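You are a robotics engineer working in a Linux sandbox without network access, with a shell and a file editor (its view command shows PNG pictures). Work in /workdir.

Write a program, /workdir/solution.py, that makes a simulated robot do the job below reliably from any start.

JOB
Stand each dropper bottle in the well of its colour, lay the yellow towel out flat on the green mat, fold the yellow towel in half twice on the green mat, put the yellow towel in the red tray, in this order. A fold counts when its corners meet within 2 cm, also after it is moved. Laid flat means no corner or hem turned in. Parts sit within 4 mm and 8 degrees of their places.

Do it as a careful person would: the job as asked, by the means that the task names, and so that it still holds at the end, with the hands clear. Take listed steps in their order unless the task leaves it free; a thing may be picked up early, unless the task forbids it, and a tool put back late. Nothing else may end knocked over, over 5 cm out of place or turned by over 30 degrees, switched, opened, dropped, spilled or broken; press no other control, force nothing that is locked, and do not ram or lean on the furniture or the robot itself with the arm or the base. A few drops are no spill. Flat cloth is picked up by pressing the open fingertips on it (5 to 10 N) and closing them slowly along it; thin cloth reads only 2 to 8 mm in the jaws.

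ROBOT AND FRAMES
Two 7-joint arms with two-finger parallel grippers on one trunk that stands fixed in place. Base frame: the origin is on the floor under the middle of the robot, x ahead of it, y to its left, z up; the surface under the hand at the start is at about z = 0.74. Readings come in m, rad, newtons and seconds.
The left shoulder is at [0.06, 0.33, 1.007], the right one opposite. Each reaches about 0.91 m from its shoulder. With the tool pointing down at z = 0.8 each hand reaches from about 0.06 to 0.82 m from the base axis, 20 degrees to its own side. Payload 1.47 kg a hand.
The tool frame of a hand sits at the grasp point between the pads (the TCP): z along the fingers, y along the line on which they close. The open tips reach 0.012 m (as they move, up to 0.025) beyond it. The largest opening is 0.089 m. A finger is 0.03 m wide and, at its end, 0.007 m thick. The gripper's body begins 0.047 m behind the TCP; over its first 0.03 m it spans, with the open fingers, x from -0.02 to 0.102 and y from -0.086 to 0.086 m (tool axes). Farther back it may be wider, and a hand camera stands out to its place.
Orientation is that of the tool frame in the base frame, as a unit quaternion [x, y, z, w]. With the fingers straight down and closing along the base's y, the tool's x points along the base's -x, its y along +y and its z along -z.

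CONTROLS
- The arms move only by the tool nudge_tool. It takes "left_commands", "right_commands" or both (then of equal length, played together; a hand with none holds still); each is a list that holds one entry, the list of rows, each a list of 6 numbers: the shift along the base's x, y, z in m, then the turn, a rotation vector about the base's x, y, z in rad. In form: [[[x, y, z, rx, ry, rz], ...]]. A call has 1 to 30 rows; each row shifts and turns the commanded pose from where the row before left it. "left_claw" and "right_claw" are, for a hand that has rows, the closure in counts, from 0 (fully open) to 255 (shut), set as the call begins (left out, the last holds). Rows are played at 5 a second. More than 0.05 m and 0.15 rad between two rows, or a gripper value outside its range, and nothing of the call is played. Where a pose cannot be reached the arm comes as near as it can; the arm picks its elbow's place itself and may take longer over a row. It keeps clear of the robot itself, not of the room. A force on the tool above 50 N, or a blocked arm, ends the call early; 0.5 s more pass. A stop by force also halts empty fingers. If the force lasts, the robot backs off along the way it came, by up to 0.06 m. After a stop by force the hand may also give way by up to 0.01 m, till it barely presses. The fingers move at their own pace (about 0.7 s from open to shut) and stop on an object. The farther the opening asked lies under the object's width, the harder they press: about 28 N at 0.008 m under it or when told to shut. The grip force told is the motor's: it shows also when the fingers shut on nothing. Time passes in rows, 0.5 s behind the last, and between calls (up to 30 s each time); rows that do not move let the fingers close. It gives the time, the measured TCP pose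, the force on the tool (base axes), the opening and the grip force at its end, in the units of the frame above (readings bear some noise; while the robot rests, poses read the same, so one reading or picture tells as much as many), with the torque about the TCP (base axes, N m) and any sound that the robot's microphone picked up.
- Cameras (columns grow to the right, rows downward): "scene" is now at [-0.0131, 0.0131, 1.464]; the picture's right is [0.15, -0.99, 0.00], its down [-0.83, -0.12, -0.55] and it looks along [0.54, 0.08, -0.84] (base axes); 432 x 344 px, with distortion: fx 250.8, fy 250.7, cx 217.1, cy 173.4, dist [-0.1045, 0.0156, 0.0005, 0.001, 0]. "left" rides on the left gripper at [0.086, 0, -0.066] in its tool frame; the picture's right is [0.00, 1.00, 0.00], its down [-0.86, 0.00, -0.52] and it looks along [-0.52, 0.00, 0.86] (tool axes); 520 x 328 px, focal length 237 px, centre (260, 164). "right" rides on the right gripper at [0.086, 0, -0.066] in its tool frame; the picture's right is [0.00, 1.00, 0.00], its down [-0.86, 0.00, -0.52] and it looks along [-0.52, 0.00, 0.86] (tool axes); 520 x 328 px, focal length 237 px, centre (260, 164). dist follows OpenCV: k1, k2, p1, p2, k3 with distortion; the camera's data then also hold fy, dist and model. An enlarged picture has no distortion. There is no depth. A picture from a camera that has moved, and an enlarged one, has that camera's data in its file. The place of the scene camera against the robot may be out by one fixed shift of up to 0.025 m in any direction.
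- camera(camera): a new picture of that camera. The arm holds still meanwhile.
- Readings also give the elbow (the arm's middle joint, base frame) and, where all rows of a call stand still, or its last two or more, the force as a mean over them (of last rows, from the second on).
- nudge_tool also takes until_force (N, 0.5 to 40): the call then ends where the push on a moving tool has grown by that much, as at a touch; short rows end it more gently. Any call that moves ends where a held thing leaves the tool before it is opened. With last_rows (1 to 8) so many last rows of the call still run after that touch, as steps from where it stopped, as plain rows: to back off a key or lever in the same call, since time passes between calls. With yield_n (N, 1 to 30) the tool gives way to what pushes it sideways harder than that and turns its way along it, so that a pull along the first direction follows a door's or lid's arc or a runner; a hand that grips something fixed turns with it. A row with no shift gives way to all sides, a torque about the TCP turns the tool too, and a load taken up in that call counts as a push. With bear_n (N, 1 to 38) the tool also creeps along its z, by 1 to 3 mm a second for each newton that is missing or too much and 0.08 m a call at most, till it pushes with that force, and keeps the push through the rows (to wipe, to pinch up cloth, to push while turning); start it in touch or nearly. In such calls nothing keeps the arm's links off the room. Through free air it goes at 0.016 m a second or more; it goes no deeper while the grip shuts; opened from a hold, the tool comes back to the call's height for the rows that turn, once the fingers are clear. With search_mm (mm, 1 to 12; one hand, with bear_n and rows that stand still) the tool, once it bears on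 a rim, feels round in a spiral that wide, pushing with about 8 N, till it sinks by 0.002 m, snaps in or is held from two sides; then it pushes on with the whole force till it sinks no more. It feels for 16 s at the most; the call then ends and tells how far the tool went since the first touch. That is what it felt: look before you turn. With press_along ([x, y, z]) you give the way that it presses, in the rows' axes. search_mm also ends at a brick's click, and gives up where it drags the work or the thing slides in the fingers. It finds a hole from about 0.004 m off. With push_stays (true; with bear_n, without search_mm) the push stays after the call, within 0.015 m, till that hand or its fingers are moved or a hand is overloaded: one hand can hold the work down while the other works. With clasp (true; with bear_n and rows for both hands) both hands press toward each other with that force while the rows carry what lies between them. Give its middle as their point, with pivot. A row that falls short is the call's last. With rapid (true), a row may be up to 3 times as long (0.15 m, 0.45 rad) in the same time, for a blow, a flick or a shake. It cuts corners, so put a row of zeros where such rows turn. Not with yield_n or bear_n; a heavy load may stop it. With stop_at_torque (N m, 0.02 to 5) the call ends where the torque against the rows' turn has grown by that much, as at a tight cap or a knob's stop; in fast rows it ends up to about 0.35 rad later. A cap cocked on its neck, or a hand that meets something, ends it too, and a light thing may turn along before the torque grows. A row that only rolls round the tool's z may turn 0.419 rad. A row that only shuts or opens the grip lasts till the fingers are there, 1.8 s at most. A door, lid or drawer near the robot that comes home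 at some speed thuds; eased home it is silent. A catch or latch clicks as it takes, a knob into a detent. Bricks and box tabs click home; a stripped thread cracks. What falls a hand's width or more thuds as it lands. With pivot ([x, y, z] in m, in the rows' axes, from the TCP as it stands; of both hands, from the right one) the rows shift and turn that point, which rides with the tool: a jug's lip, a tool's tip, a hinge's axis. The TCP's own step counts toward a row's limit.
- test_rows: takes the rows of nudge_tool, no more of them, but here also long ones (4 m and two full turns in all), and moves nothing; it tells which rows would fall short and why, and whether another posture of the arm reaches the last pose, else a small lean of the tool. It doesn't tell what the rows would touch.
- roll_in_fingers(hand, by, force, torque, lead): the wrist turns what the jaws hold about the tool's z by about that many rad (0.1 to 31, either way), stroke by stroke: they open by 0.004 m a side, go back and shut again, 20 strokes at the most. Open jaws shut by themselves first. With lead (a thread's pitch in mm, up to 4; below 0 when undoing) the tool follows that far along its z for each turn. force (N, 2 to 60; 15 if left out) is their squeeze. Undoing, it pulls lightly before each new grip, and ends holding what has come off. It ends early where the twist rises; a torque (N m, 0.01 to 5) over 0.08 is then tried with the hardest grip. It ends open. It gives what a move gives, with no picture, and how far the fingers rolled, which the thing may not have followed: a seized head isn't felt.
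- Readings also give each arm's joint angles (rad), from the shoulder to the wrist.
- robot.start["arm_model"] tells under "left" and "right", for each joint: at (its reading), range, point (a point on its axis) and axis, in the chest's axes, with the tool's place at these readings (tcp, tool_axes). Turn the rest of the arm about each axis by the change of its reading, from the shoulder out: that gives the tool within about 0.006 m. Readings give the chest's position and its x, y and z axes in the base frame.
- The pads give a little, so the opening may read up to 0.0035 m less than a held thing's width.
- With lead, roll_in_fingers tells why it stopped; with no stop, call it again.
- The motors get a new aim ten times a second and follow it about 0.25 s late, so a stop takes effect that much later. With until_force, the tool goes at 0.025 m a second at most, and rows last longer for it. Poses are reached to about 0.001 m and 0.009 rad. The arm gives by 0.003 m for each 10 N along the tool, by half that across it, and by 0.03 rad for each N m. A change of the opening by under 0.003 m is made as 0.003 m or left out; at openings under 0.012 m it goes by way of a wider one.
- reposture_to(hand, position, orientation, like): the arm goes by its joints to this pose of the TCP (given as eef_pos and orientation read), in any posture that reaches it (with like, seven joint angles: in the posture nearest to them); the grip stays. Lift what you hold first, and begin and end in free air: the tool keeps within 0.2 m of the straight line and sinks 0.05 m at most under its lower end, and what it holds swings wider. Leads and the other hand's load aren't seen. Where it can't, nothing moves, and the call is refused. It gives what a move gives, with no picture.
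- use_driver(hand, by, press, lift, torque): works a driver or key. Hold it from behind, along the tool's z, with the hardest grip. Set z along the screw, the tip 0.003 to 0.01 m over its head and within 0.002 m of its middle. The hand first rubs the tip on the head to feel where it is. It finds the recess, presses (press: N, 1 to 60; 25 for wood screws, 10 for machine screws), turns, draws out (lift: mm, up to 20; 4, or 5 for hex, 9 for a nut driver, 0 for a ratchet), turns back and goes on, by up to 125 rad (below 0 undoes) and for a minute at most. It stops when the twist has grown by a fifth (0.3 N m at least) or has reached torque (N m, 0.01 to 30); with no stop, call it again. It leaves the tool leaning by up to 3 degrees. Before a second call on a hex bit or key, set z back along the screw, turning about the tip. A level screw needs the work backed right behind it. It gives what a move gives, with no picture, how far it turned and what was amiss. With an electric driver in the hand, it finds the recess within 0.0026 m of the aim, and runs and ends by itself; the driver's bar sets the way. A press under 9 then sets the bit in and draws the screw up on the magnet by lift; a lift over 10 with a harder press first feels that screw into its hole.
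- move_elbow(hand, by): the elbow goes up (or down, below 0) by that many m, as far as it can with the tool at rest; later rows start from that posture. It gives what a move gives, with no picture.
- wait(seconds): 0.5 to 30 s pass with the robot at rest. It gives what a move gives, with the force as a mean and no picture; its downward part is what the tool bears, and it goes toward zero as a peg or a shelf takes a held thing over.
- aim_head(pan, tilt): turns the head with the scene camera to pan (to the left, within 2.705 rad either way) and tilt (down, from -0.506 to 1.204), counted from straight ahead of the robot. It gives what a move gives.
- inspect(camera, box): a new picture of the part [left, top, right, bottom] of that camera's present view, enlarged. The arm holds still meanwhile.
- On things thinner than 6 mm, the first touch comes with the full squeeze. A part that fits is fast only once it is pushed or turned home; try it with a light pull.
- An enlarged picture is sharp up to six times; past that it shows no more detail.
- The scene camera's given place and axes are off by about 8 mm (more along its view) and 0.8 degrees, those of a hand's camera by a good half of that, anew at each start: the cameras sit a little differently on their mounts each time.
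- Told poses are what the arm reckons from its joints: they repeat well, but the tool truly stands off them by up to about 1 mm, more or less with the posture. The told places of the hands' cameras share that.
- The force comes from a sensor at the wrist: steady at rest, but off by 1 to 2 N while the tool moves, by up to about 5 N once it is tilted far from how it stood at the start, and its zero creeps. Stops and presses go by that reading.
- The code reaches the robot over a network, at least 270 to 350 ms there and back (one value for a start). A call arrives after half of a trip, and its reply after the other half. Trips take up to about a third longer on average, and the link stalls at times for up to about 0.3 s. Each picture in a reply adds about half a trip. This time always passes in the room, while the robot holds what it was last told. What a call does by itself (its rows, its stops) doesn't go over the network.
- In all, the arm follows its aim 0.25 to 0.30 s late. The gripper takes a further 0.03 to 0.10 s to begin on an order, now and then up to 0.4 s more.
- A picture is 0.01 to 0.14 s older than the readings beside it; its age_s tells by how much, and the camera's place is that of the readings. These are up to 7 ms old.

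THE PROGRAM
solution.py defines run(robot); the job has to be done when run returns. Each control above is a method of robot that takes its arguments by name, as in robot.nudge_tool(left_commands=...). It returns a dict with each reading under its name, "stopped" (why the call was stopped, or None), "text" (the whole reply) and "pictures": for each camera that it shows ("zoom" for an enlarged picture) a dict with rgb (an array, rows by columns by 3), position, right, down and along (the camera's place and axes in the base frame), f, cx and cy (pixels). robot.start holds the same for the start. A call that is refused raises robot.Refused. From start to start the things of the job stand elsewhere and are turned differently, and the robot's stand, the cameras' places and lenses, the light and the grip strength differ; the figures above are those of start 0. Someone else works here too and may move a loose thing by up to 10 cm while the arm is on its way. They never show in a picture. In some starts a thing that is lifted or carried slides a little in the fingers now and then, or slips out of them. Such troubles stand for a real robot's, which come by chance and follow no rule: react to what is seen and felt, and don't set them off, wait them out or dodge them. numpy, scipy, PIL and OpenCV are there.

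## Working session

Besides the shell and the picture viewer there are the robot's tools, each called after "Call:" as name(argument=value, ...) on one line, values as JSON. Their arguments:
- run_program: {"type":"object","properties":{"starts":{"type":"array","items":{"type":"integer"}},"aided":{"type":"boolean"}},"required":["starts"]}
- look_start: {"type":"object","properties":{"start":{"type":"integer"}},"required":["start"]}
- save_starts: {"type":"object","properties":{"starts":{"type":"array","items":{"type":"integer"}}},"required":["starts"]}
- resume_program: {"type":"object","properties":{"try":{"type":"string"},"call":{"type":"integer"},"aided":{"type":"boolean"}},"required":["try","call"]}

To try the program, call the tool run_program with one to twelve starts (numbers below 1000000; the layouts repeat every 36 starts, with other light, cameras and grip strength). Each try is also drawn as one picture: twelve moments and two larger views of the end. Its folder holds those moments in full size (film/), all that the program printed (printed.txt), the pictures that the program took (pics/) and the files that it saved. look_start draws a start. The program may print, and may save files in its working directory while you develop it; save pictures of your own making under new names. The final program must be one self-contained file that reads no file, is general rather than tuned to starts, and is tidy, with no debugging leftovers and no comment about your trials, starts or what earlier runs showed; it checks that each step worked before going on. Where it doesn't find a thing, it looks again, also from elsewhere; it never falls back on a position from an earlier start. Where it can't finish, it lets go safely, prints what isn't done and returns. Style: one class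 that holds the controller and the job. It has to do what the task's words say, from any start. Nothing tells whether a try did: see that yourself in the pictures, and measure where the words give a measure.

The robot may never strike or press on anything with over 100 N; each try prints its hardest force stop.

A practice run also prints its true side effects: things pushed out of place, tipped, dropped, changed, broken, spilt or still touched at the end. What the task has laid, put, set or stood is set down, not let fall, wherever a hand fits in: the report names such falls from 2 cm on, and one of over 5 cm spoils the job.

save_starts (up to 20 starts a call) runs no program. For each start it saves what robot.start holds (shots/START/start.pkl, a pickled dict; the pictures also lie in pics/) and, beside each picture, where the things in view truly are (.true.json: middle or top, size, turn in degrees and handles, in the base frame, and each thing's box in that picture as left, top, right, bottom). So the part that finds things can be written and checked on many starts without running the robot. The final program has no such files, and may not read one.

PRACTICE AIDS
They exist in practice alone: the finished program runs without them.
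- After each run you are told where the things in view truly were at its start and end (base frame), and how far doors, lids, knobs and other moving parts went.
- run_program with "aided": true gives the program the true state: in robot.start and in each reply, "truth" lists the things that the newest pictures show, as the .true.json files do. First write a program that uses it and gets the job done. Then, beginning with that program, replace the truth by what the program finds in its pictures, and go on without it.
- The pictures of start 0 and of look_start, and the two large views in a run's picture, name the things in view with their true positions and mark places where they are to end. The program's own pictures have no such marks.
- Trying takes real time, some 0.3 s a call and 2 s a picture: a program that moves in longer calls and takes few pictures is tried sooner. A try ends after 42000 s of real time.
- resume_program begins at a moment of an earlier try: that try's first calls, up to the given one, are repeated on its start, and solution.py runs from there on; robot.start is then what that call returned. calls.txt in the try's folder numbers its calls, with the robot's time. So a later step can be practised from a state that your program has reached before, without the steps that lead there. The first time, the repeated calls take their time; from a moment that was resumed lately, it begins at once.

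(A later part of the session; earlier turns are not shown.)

View /workdir/dev/v.png

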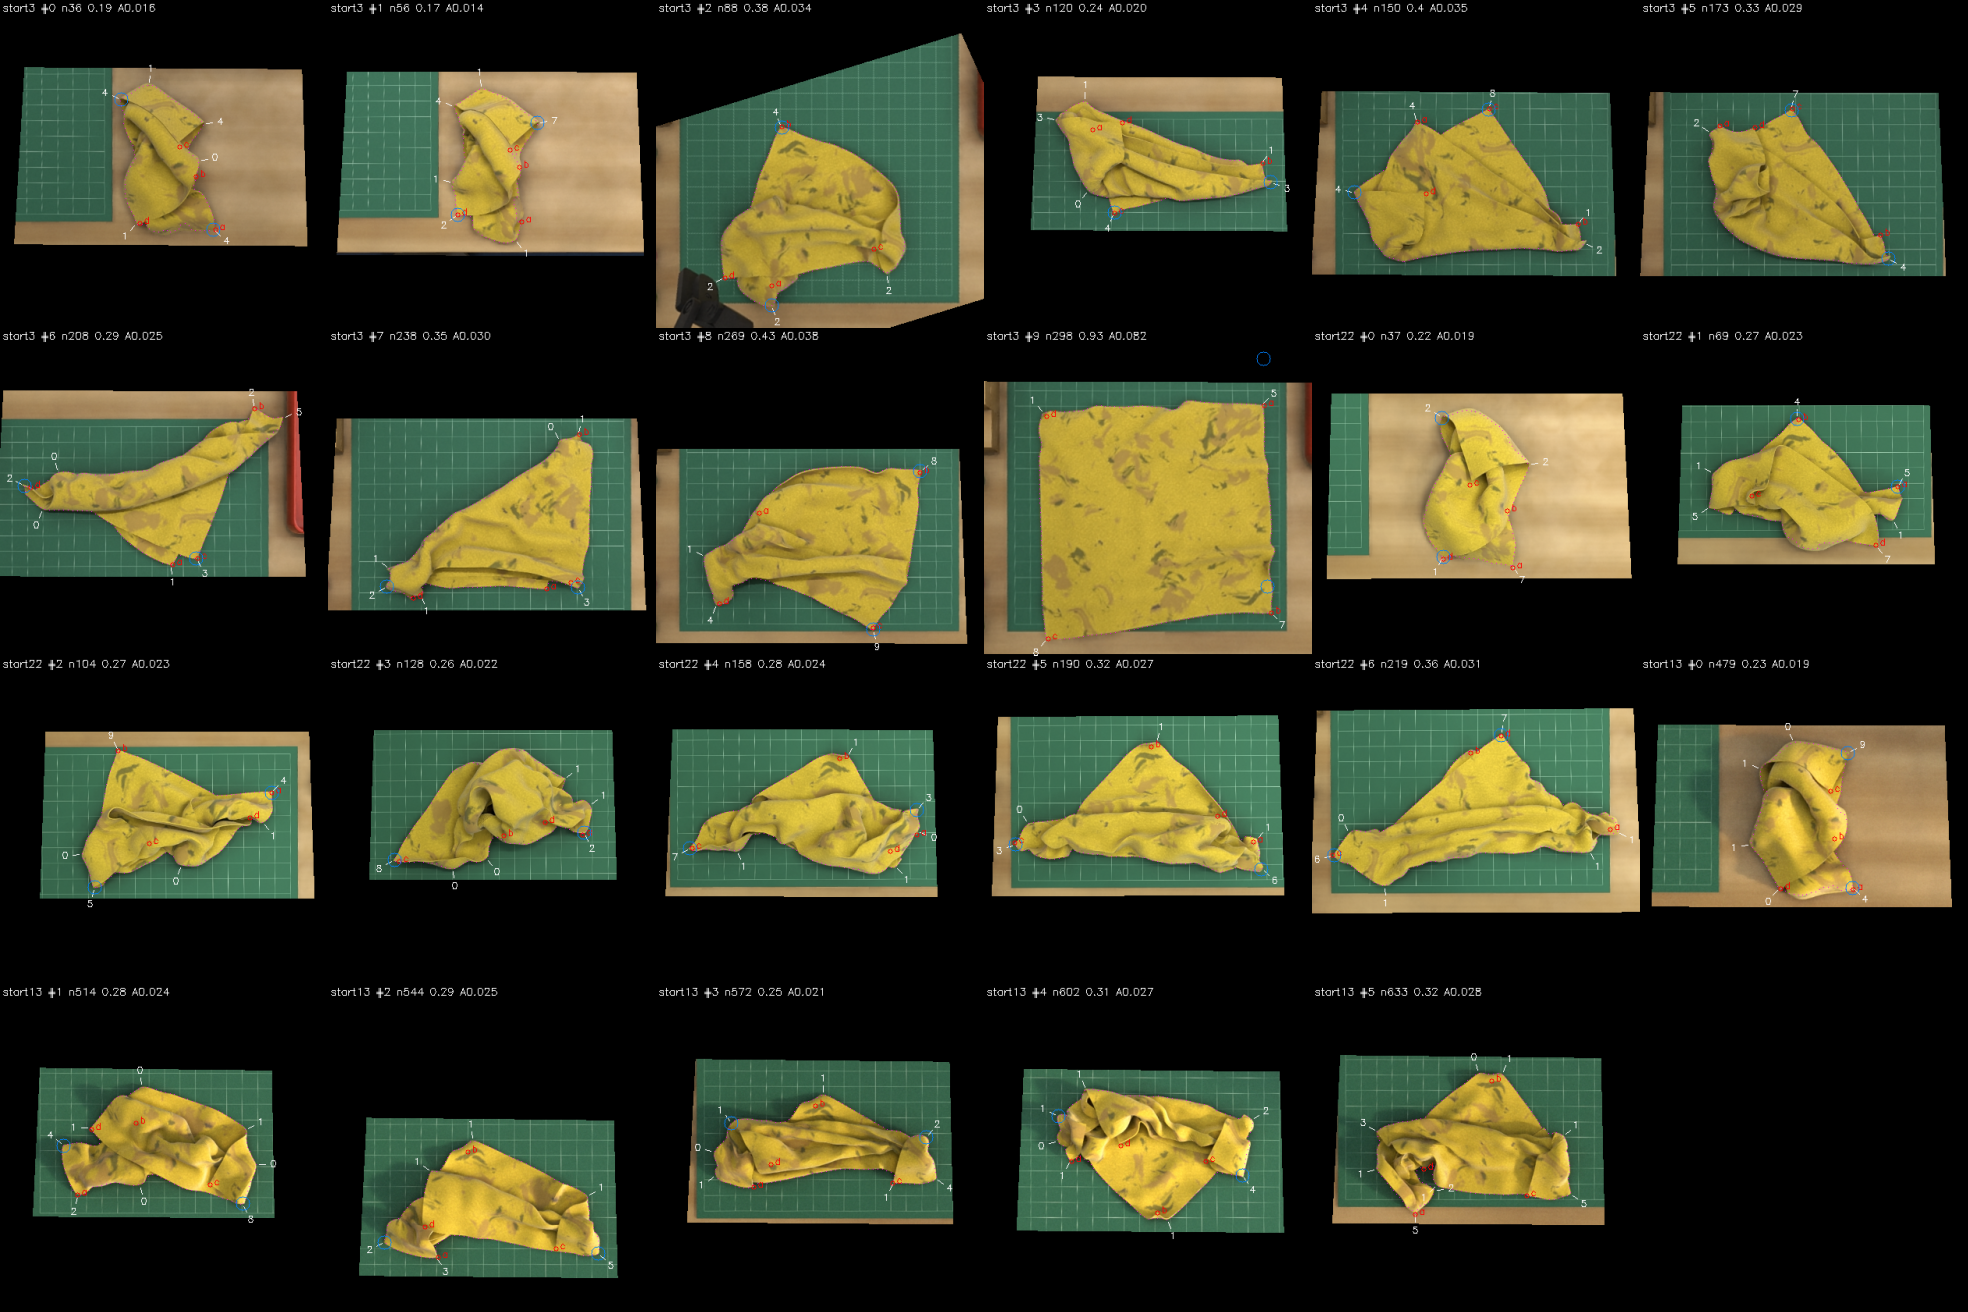

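```bash
cd /workdir; wc -l src/*; ls dev
```

```text
  476 src/bottles.py
  367 src/core.py
  172 src/fold.py
   90 src/head.py
  123 src/survey.py
   43 src/tail.py
  385 src/towel.py
   89 src/vision.py
 1745 total
a.png
build.py
cal.py
dbg.py
e1.py
e2.py
e3.py
fake.py
g.py
geo.py
gv.py
kin.py
lg.sh
lib.py
m0.png
m1.png
m2.png
montage.py
off.py
ov.py
src_026
src_027
src_028
t.py
t1.py
t2.py
tb.py
tc.py
tf.py
ti.py
tile.py
tl.py
tm.py
tp.py
tq.py
tq2.py
tv.py
tw.py
tz.py
v.png
x1.py
x10.py
x2.py
x3.py
x4.py
x5.py
x6.py
x7.py
x8.py
x9.py
```

```bash
cd /workdir; cat src/head.py src/core.py
```

```text
"""Racks the dropper bottles, then spreads the towel, folds it twice and puts it in the tray."""
from itertools import combinations, product

import cv2
import numpy as np
from scipy import ndimage
from scipy.optimize import least_squares, linear_sum_assignment, minimize
from scipy.spatial.transform import Rotation

STEPS = ('standing the bottles in their wells', 'laying the towel flat', 'the first fold', 'the second fold',
         'putting the towel in the tray')
HANDS = ('left', 'right')
SIDE = {'left': 1.0, 'right': -1.0}
UP = np.array([0.0, 0.0, 1.0])
DOWN = [0.0, 0.0, -1.0]
RED, GREEN, BLUE = range(3)
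POSE_SCALE = np.array([1, 1, 1, 0.3, 0.3, 0.3])  # weighs turns against shifts
JAW_SPAN = 0.089
UPRIGHT_REACH = 0.715                        # from the shoulder, of a tool that points straight down at the table
CAMERA_AT = np.array([0.086, 0.0, -0.066])  # in the tool frame
SIGHT = 0.32                                # tool tilt at which its camera has a clear view straight down
# Balls that enclose a hand: x, y, z in the tool frame, and radius.
HAND_BALLS = np.array([
    [0, 0, -0.02, 0.022], [0, 0.035, -0.06, 0.022], [0, -0.035, -0.06, 0.022],
    [0, 0.025, -0.1, 0.036], [0, -0.025, -0.1, 0.036], [0, 0, -0.15, 0.045],
    [-0.05, 0, -0.11, 0.028], [0.086, 0, -0.068, 0.022], [0.06, 0, -0.1, 0.015]])
# The middles of the wells' rings, from the middle of the stand's foot, lowest row first.
WELLS = np.array([(x, y, z) for x, z, count in ((-0.046, 0.0238, 3), (0.0, 0.0397, 4), (0.046, 0.0556, 4))
                  for y in 0.042 * (np.arange(count) - (count - 1) / 2)])
RING_RADIUS = 0.0189
WELL_DEPTH = 0.016
STAND_HALF = np.array([0.069, 0.085])
STAND_HEIGHT = 0.12                          # with its bottles
# Offsets at which a bottle feels for its well, one after the other.
PROBES = np.array([(0, 0)] + [(radius * np.cos(angle), radius * np.sin(angle)) for radius in (0.0022, 0.004)
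                              for angle in np.radians([0, 180, 60, -60, 120, -120])])
# A bottle's outline (foot, both flanks, top): height, radius, and angle round its axis from the seen side.
BOTTLE_OUTLINE = np.array([
    [(0.0, 0.0125, angle) for angle in np.linspace(-1.1, 1.1, 6)],
    *([(height, 0.0125, side) for height in (0.002, 0.007, 0.012, 0.038, 0.042, 0.046)] for side in (-1.57, 1.57)),
    [(height, radius, side * angle) for side in (-1, 1)
     for height, radius, angle in ((0.046, 0.0125, 2.0), (0.063, 0.0086, 1.7), (0.064, 0.0086, 2.3))]])
BOTTLE_FLANKS = np.array([(height, 0.0125, side) for height in np.linspace(0.012, 0.046, 8) for side in (-1.57, 1.57)])
BOTTLE_TOP = np.array([(height, radius, angle) for height, radius, count in ((0.064, 0.0086, 24), (0.077, 0.003, 10))
                       for angle in np.arange(count) * 2 * np.pi / count])
BOTTLE_PROFILE = np.r_[BOTTLE_FLANKS, BOTTLE_OUTLINE[0], [(height, radius, side) for side in (-1.57, 1.57) for height, radius
                                                          in ((0.055, 0.0086), (0.062, 0.0086), (0.07, 0.0034), (0.075, 0.003))]]
BOTTLE_HEIGHT = 0.077
BOTTLE_RADIUS = 0.0125
CAP_FOOT = 0.054                             # height on a bottle at which the finger tips grip its cap
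CAP_OPENING = 0.032
TOWEL_SIDE = 0.3
CORNER_ANGLES = np.radians([135, 45, -45, -135])  # near left, far left, far right, near right
PINCH = 0.05                                 # opening for a pinch of cloth
PINCH_INSET = 0.039                          # of a pinch's middle from the hem
CREASE_PINCH = 0.043
TWO_LAYERS = 0.0034                          # the jaws read more than this on a ridge of doubled cloth
TRAY_SIDE = 0.216
TRAY_HEIGHT = 0.028


class Job:
    """The controller of the two arms, and the job done with it."""

    def __init__(self, robot):
        self.robot = robot
        self.state = robot.start
        self.model = {hand: self.read_model(hand) for hand in HANDS}
        self.mount = {hand: np.eye(4) for hand in HANDS}
        self.lens = {hand: self.read_lens(hand) for hand in HANDS}
        self.table_z = 0.74
        self.mat_z = 0.742
        self.wall_y = self.model['left']['point'][0, 1] + 0.16  # taken as near until it is seen
        self.front_x = 0.0
        self.boxes = {}                                          # to keep clear of: centre, yaw, half sides, height
        self.clutter = 0.12                                      # height of what else may stand on the table
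        self.wood = None
        self.mat = self.mat_size = self.mat_yaw = None
        self.stand = self.stand_yaw = self.well_colours = None
        self.feet = {}                                           # of the standing bottles, by their wells
        self.fallen = {}                                         # foot and axis of the lying ones
        self.refuted = []                                        # places that proved empty
        self.bias = np.zeros(2)                                  # where wells are felt to be, from where they are seen
        self.racked = []
        self.held = None                                         # the held bottle's foot, in the tool frame
        self.tray = self.tray_yaw = None
        self.used = []                                           # places at which the towel has just been held
        self.trailing = 0                                        # the way along x in which it has just been laid
        self.done = 0                                            # steps of the job
        self.spine = None                                        # the side on which its last crease lies

    # ------------------------------------------------------------------ poses

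    @staticmethod
    def frame(place, yaw=0.0, tilt=0.0):
        """Tool pointing down, its camera side towards yaw, its fingers tilted that way."""
        pose = np.eye(4)
        pose[:3, :3] = Rotation.from_euler('ZYX', [yaw, -tilt, np.pi]).as_matrix()
        pose[:3, 3] = place
        return pose

    @staticmethod
    def moved(pose, shift=(0, 0, 0), turn=(0, 0, 0), to=None):
        """The pose shifted (or put at a place) and turned about the base's axes."""
        new = pose.copy()
        new[:3, :3] = Rotation.from_rotvec(turn).as_matrix() @ pose[:3, :3]
        new[:3, 3] = (pose[:3, 3] if to is None else np.asarray(to)) + shift
        return new

    @staticmethod
    def step(a, b):
        """Shift and rotation vector from pose(s) a to pose(s) b."""
        turn = Rotation.from_matrix(b[..., :3, :3] @ np.swapaxes(a[..., :3, :3], -1, -2))
        return np.concatenate([b[..., :3, 3] - a[..., :3, 3], turn.as_rotvec()], -1)

    @staticmethod
    def unit(vector):
        return vector / (np.linalg.norm(vector, axis=-1, keepdims=True) + 1e-12)

    @staticmethod
    def heading(vector):
        return np.arctan2(vector[1], vector[0])

    @staticmethod
    def towards(angle):
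        return np.array([np.cos(angle), np.sin(angle)])

    @staticmethod
    def wrapped(angle):
        return (angle + np.pi) % (2 * np.pi) - np.pi

    def beyond(self, points, centre, yaw, half):
        """How far points lie outside a level rectangle, along each of its two axes."""
        axes = np.array([self.towards(yaw), self.towards(yaw + np.pi / 2)])
        return np.abs((points[..., :2] - centre[:2]) @ axes.T) - half

    @staticmethod
    def tip_reach(opening):
        """How far the finger tips stand beyond the TCP."""
        return 0.025 - 0.013 * (opening / JAW_SPAN) ** 3

    def pose(self, hand):
        pose = np.eye(4)
        pose[:3, :3] = Rotation.from_quat(self.state[hand + '_orientation']).as_matrix()
        pose[:3, 3] = self.state[hand + '_eef_pos']
        return pose

    def joints(self, hand):
        return np.array(self.state[hand + '_joint angles'])

    def width(self, hand):
        return self.state[hand + '_width']

    def force(self, hand):
        return np.array(self.state[hand + '_ft_force'])

    # ------------------------------------------------------------- kinematics

    def read_model(self, hand):
        start = self.robot.start
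        model = {key: np.array(value, float) for key, value in start['arm_model'][hand].items()}
        model['point'] += start['chest position']
        model['tcp'] += start['chest position']
        model['axis'] = self.unit(model['axis'])
        model['tool_axes'] = Rotation.from_matrix(model['tool_axes'].T).as_matrix()
        return model

    def forward(self, hand, q):
        """Joint points, joint axes and tool poses for a stack of postures."""
        model = self.model[hand]
        turn, shift = np.tile(np.eye(3), (len(q), 1, 1)), np.zeros((len(q), 3))
        points, axes = np.zeros((2, len(q), 7, 3))
        for j in range(7):
            points[:, j] = turn @ model['point'][j] + shift
            axes[:, j] = turn @ model['axis'][j]
            spin = Rotation.from_rotvec(axes[:, j] * (q[:, [j]] - model['at'][j])).as_matrix()
            turn = spin @ turn
            shift = np.einsum('nij,nj->ni', spin, shift - points[:, j]) + points[:, j]
        tool = np.tile(np.eye(4), (len(q), 1, 1))
        tool[:, :3, :3] = turn @ model['tool_axes']
        tool[:, :3, 3] = turn @ model['tcp'] + shift
        return points, axes, tool

    @staticmethod
    def slopes(points, axes, tool):
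        """How the tool's pose changes with each joint."""
        return np.concatenate([np.cross(axes, tool[:, None, :3, 3] - points), axes], 2) * POSE_SCALE

    def agility(self, hand, q):
        """How far postures are from those in which the tool cannot move every way."""
        slope = self.slopes(*self.forward(hand, q.reshape(-1, 7)))
        return np.sqrt(np.abs(np.linalg.eigvalsh(slope.transpose(0, 2, 1) @ slope)[:, 0])).reshape(q.shape[:-1])

    def inverse(self, hand, q, poses, swivel=None, rounds=3):
        """Postures near q for the poses, and the misses. Swivel swings the elbow inwards."""
        low, high = self.model[hand]['range'].T
        for _ in range(rounds):
            points, axes, tool = self.forward(hand, q)
            error = self.step(tool, poses) * POSE_SCALE
            miss = np.linalg.norm(error, axis=1)
            slope = self.slopes(points, axes, tool)
            if swivel is not None:
                line = self.unit(points[:, 4] - points[:, 0])
                inward = self.unit(np.cross(line, UP)) * SIDE[hand]
                upward = np.cross(inward, line) * SIDE[hand]
                a, b = (((points[:, 3] - points[:, 0]) * v).sum(1, keepdims=True) for v in (inward, upward))
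                across = (inward * b - upward * a) / (a * a + b * b)
                swing = (np.cross(axes, points[:, [3]] - points) * across[:, None]).sum(2, keepdims=True)
                swing[:, 3:] = 0
                slope = np.concatenate([slope, 0.1 * swing], 2)
                error = np.c_[error, 0.1 * (swivel - np.arctan2(a, b)[:, 0])]
            normal = slope.transpose(0, 2, 1) @ slope + 1e-4 * np.eye(error.shape[1])
            change = (slope @ np.linalg.solve(normal, error[..., None]))[..., 0]
            change *= np.minimum(1, 0.4 / (np.abs(change).max(1, keepdims=True) + 1e-9))
            q = np.clip(q + change, low, high)
        return q, miss

    def follow(self, hand, q, paths, parts=6):
        """The postures an arm runs through along straight paths, and its worst miss."""
        trail, worst = [q], np.zeros(len(q))
        for k in range(paths.shape[1] - 1):
            step = self.step(paths[:, k], paths[:, k + 1])
            for share in np.arange(1, parts + 1) / parts:
                poses = paths[:, k].copy()
                poses[:, :3, 3] += share * step[:, :3]
                poses[:, :3, :3] = Rotation.from_rotvec(share * step[:, 3:]).as_matrix() @ poses[:, :3, :3]
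                q, miss = self.inverse(hand, q, poses, rounds=4)
                worst = np.maximum(worst, miss)
                trail.append(q)
        return np.stack(trail, 1), worst

    def balls(self, hand, q):
        """Balls (x, y, z, radius) around an arm: base to forearm, wrist, then hand."""
        points, axes, tool = self.forward(hand, q.reshape(-1, 7))
        shoulder, elbow, wrist, flange = (points[:, j] for j in (0, 3, 4, 6))
        hub, bulge, back, cheek = (SIDE[hand] * axes[:, j] for j in (1, 3, 4, 5))
        arm = [(shoulder - 0.2 * UP, 0.065), (shoulder - 0.1 * UP, 0.065), (shoulder, 0.065),
               (shoulder + 0.055 * hub, 0.06), ((shoulder + elbow) / 2, 0.06), (elbow, 0.06),
               (elbow + 0.08 * bulge, 0.062), (wrist + 0.27 * back + 0.055 * bulge, 0.062),
               (wrist + 0.17 * back, 0.055), (wrist + 0.08 * back + 0.04 * cheek, 0.045),
               (wrist + 0.055 * cheek, 0.05), (wrist, 0.05), (flange - 0.11 * tool[:, :3, 2], 0.045),
               (flange - 0.04 * tool[:, :3, 2], 0.045)]
        arm += [(tool[:, :3, :3] @ ball[:3] + tool[:, :3, 3], ball[3]) for ball in HAND_BALLS]
        balls = np.stack([np.c_[centre, np.full(len(centre), radius)] for centre, radius in arm], 1)
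        return balls.reshape(q.shape[:-1] + balls.shape[1:])

    @staticmethod
    def gap(a, b):
        """The least distance between two sets of balls."""
        a, b = a[..., :, None, :], b[..., None, :, :]
        return (np.linalg.norm(a[..., :3] - b[..., :3], axis=-1) - a[..., 3] - b[..., 3]).min((-1, -2))

    def arm_room(self, left, right):
        """The least room between the two arms; elbows and forearms need more than hands."""
        return min(self.gap(left, right).min(), self.gap(left[..., 4:10, :], right[..., 4:10, :]).min() / 2 - 0.003)

    @staticmethod
    def squeeze(room, least, easy):
        """A cost that is zero with easy room, one with the least, and prohibitive below."""
        return np.clip((easy - room) / (easy - least), 0, None) ** 2 + 100 * (room < least)

    def strain(self, hand, q, balls):
        """The cost of postures for being near joint limits, the room or the robot itself."""
        low, high = self.model[hand]['range'].T
        centres, radii = balls[..., :3], balls[..., 3]
        cost = self.squeeze(np.minimum(q - low, high - q).min(-1), 0.15, 0.75)
        cost += self.squeeze(q[..., 3], 0.6, 0.9)
        cost += self.squeeze(self.gap(balls[..., :5, :], balls[..., 9:, :]), 0.005, 0.04)
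        mast = np.linalg.norm(centres[..., :2] - [-0.04, 0], axis=-1) - radii - 0.05
        cost += self.squeeze(mast.min(-1), 0.0, 0.03)
        cost += self.squeeze((centres[..., 4:, 2] - radii[..., 4:]).min(-1) - self.table_z, 0.003, 0.01)
        cost += self.squeeze(self.wall_y - (centres[..., 1] + radii).max(-1), 0.004, 0.035)
        cost += self.squeeze(self.elbow_room(balls), 0.012, 0.08)
        for *rectangle, height in self.boxes.values():
            outside = np.concatenate([self.beyond(centres, *rectangle), centres[..., 2:] - self.table_z - height], -1)
            cost += self.squeeze((np.linalg.norm(np.maximum(outside, 0), axis=-1) - radii).min(-1), 0.002, 0.015)
        return cost

    def elbow_room(self, balls):
        """How far an elbow stays from the wall; it swings unforeseeably once over the shoulder."""
        limit = min(self.wall_y, self.model['left']['point'][0, 1] + 0.17)
        return limit - (balls[..., 5:9, 1] + balls[..., 5:9, 3]).max(-1)

    def in_reach(self, hand, pose):
        """The pose, its tool tipped away from the shoulder as far as the reach demands."""
        shoulder = self.model[hand]['point'][0]
        axis = self.unit(np.cross(pose[:3, 3] - shoulder, UP))
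        for angle in np.arange(0, 1.4, 0.05):
            tipped = self.moved(pose, turn=axis * angle)
            along = tipped[:3, 2]
            span = tipped[:3, 3] - 0.247 * along - shoulder
            if np.hypot(span @ along, np.linalg.norm(np.cross(span, along)) - 0.076) < 0.615:
                break
        return tipped

    # --------------------------------------------------------------- planning

    def rate(self, hand, paths, costs):
        """Rates each path from several postures; the first of each is the one rows lead to."""
        paths, now = np.array(paths), self.joints(hand)
        count = len(paths)
        lead = np.stack([np.tile(self.pose(hand), (count, 1, 1)), paths[:, 0]], 1)
        by_rows, miss = self.follow(hand, np.tile(now, (count, 1)), lead, parts=10)
        entries, misses = [by_rows], [miss]
        swivels = (-0.3, 0.0, 0.35, 0.7, 1.05) if hand == 'left' else (-0.4, 0.0, 0.5)
        for swivel, bend in product(swivels, (-1, 1)):
            seed = np.array([1.4 * bend * np.sign(swivel), 0.6 * bend, -1.4 * bend * np.sign(swivel), 1.9, 0, 1.3, 0])
            q, miss = self.inverse(hand, np.tile(seed, (count, 1)), paths[:, 0], swivel, rounds=18)
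            entries.append(now + np.linspace(0, 1, 11)[:, None] * (q - now)[:, None])
            misses.append(miss)
        entry, miss = np.concatenate(entries), np.concatenate(misses)
        index = np.tile(np.arange(count), len(entries))
        by_joints = np.arange(len(index)) >= count
        keep = miss < 0.002
        entry, index, by_joints = entry[keep], index[keep], by_joints[keep]
        if not len(index):
            return []
        trail, miss = self.follow(hand, entry[:, -1], paths[index])
        balls, entry_balls = self.balls(hand, trail), self.balls(hand, entry)
        on_entry = self.strain(hand, entry, entry_balls)
        heights = entry_balls[:, :, -len(HAND_BALLS), 2] - self.table_z - 0.045
        ends = heights[:, [0, -1]].min(1)
        sags = heights.min(1) < np.clip(self.clutter + 0.015, ends - 0.045, ends - 0.01)
        stiff = np.minimum(self.agility(hand, trail).min(1), self.agility(hand, entry[:, 1:]).min(1) + by_joints)
        cost = (np.asarray(costs)[index] + self.strain(hand, trail, balls).max(1) + 100 * (miss > 0.002)
                + 0.3 * np.maximum(on_entry.max(1) - on_entry[:, 0], 0) + 30 * sags + 2 * self.squeeze(stiff, 0.018, 0.045)
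                + 0.15 * by_joints + 0.02 * np.abs(entry[:, -1] - now).sum(1))
        return [dict(index=index[k], path=paths[index[k]], posture=entry[k, -1], by_joints=by_joints[k],
                     cost=cost[k], balls=balls[k], entry=entry_balls[k]) for k in np.argsort(cost)[:60]]

    def plan(self, choices):
        """Picks for each hand one of its (paths, costs), clear of the other arm; None if none is."""
        rated = {hand: [option for option in self.rate(hand, *choices[hand]) if option['cost'] < 25]
                 for hand in choices}
        now = {hand: self.balls(hand, self.joints(hand)[None]) for hand in HANDS}
        tightest = min(0.004, self.arm_room(*now.values()) - 0.003)
        best, least = None, 25.0
        for options in product(*rated.values()):
            plan = dict(zip(rated, options))
            cost = sum(option['cost'] for option in options)
            if cost >= least:
                continue
            left, right = (plan.get(hand) or dict(entry=now[hand], balls=now[hand]) for hand in HANDS)
            cost += self.squeeze(self.arm_room(left['balls'], right['balls']), 0.004, 0.04)
            if cost >= least:
                continue
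            left_first = min(self.arm_room(left['entry'], right['entry'][:1]), self.arm_room(left['entry'][-1:], right['entry']))
            right_first = min(self.arm_room(left['entry'][:1], right['entry']), self.arm_room(left['entry'], right['entry'][-1:]))
            cost += 0.3 * self.squeeze(max(left_first, right_first), tightest, 0.04)
            if cost < least:
                order = HANDS if left_first > right_first else HANDS[::-1]
                best, least = {hand: plan[hand] for hand in order if hand in plan}, cost
        return best

    def enter(self, plan, opening=None):
        """Brings the hands to the first poses of a plan, in the planned postures."""
        for hand, option in plan.items():
            first = option['path'][0]
            if option['by_joints']:
                self.reposture(hand, first, option['posture'])
            if not self.move({hand: [first]}, opening=opening):
                return False
        return True

    def travel(self, hand, poses, costs=None, opening=None):
        """Takes a free hand to the easiest of the poses."""
        plan = self.plan({hand: ([[pose] for pose in poses], costs or [0.0] * len(poses))})
        return plan is not None and self.enter(plan, opening)

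    # ----------------------------------------------------------------- motion

    def call(self, control, **arguments):
        reply = getattr(self.robot, control)(**arguments)
        if 'left_eef_pos' in reply:
            self.state = reply
        return reply

    def reposture(self, hand, pose, posture):
        try:
            self.call('reposture_to', hand=hand, position=pose[:3, 3].tolist(), like=posture.tolist(),
                      orientation=Rotation.from_matrix(pose[:3, :3]).as_quat().tolist())
        except self.robot.Refused:
            return False
        return not self.state['stopped']

    def play(self, rows, opening=None, **options):
        """Plays rows for one or both hands; False if a call was cut short."""
        for first in range(0, len(next(iter(rows.values()))), 30):
            arguments = dict(options)
            for hand in rows:
                arguments[hand + '_commands'] = [np.asarray(rows[hand][first:first + 30], float).tolist()]
                if opening is not None:
                    arguments[hand + '_claw'] = int(np.clip(round(255 * (1 - opening / JAW_SPAN)), 0, 255))
            reply = self.call('nudge_tool', **arguments)
            if reply['stopped'] or 'out of reach' in reply['text']:
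                return False
        return True

    def shun_wall(self, path):
        """Swings the left elbow inwards first where a path would take it close to the wall."""
        pose, posture, steps = self.pose('left'), self.joints('left')[None], []
        while len(steps) < 14:
            trail, _ = self.follow('left', posture, np.array([[pose, *path]]))
            if self.elbow_room(self.balls('left', trail)).min() > (0.025 if steps else 0.005):
                for posture in steps if pose[2, 3] < self.table_z + 0.22 else steps[-1:]:
                    self.reposture('left', pose, posture)
                return
            posture = self.inverse('left', self.inverse('left', posture, pose[None], 1.2, rounds=1)[0], pose[None])[0]
            steps.append(posture[0])

    def move(self, paths, speed=0.24, settle=0, **options):
        """Moves the hands together in straight lines through their poses."""
        if ('left' in paths and not self.holds_bottle()
                and max(self.pose('left')[2, 3], paths['left'][-1][2, 3]) > self.table_z + 0.1):
            self.shun_wall(paths['left'])
        steps = {hand: self.step(np.array([self.pose(hand), *path[:-1]]), np.array(path))
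                 for hand, path in paths.items()}
        stack = np.array(list(steps.values()))
        counts = np.maximum(np.linalg.norm(stack[..., :3], axis=-1) / (0.2 * speed),
                            np.linalg.norm(stack[..., 3:], axis=-1) / 0.14).max(0)
        counts = np.maximum(np.ceil(counts), 1).astype(int)
        rows = {hand: np.r_[np.repeat(step / counts[:, None], counts, 0), np.zeros((settle, 6))]
                for hand, step in steps.items()}
        return self.play(rows, **options)

    def leave(self, paths, speed=0.1):
        """Moves hands away from what they have let go of, also where its leaving ends a call."""
        for k in range(len(next(iter(paths.values())))):
            leg = {hand: path[k:k + 1] for hand, path in paths.items()}
            if not self.move(leg, speed) and 'left the tool' in self.state['text']:
                self.move(leg, speed)

    def shift(self, hands, by, **options):
        return self.move({hand: [self.moved(self.pose(hand), by)] for hand in hands}, **options)

    def stay(self, hands, rows=1, **options):
        return self.play({hand: np.zeros((rows, 6)) for hand in hands}, **options)

    def park(self, hand):
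        """Lifts a free hand and takes it to its own side, out of the other's way."""
        self.rise([hand])
        place = np.array([0.33, 0.3 if hand == 'left' else -0.4, 1.08])
        if np.linalg.norm(self.pose(hand)[:3, 3] - place) > 0.02:
            self.travel(hand, [self.frame(place, yaw) for yaw in (0.0, -0.6, 0.6)], [0.0, 0.1, 0.1])

    def rise(self, hands, height=0.2):
        low = [hand for hand in hands if self.pose(hand)[2, 3] < self.table_z + height - 0.01]
        if low:
            tops = {hand: self.moved(self.pose(hand), to=[*self.pose(hand)[:2, 3], self.table_z + height])
                    for hand in low}
            self.move({hand: [self.in_reach(hand, top)] for hand, top in tops.items()})

    def unfold_arms(self):
        """Swings the left elbow away from the wall, then turns both hands' cameras outwards."""
        self.shun_wall([self.moved(self.pose('left'), [0, 0.02, 0])])
        self.park('right')
        self.park('left')
```

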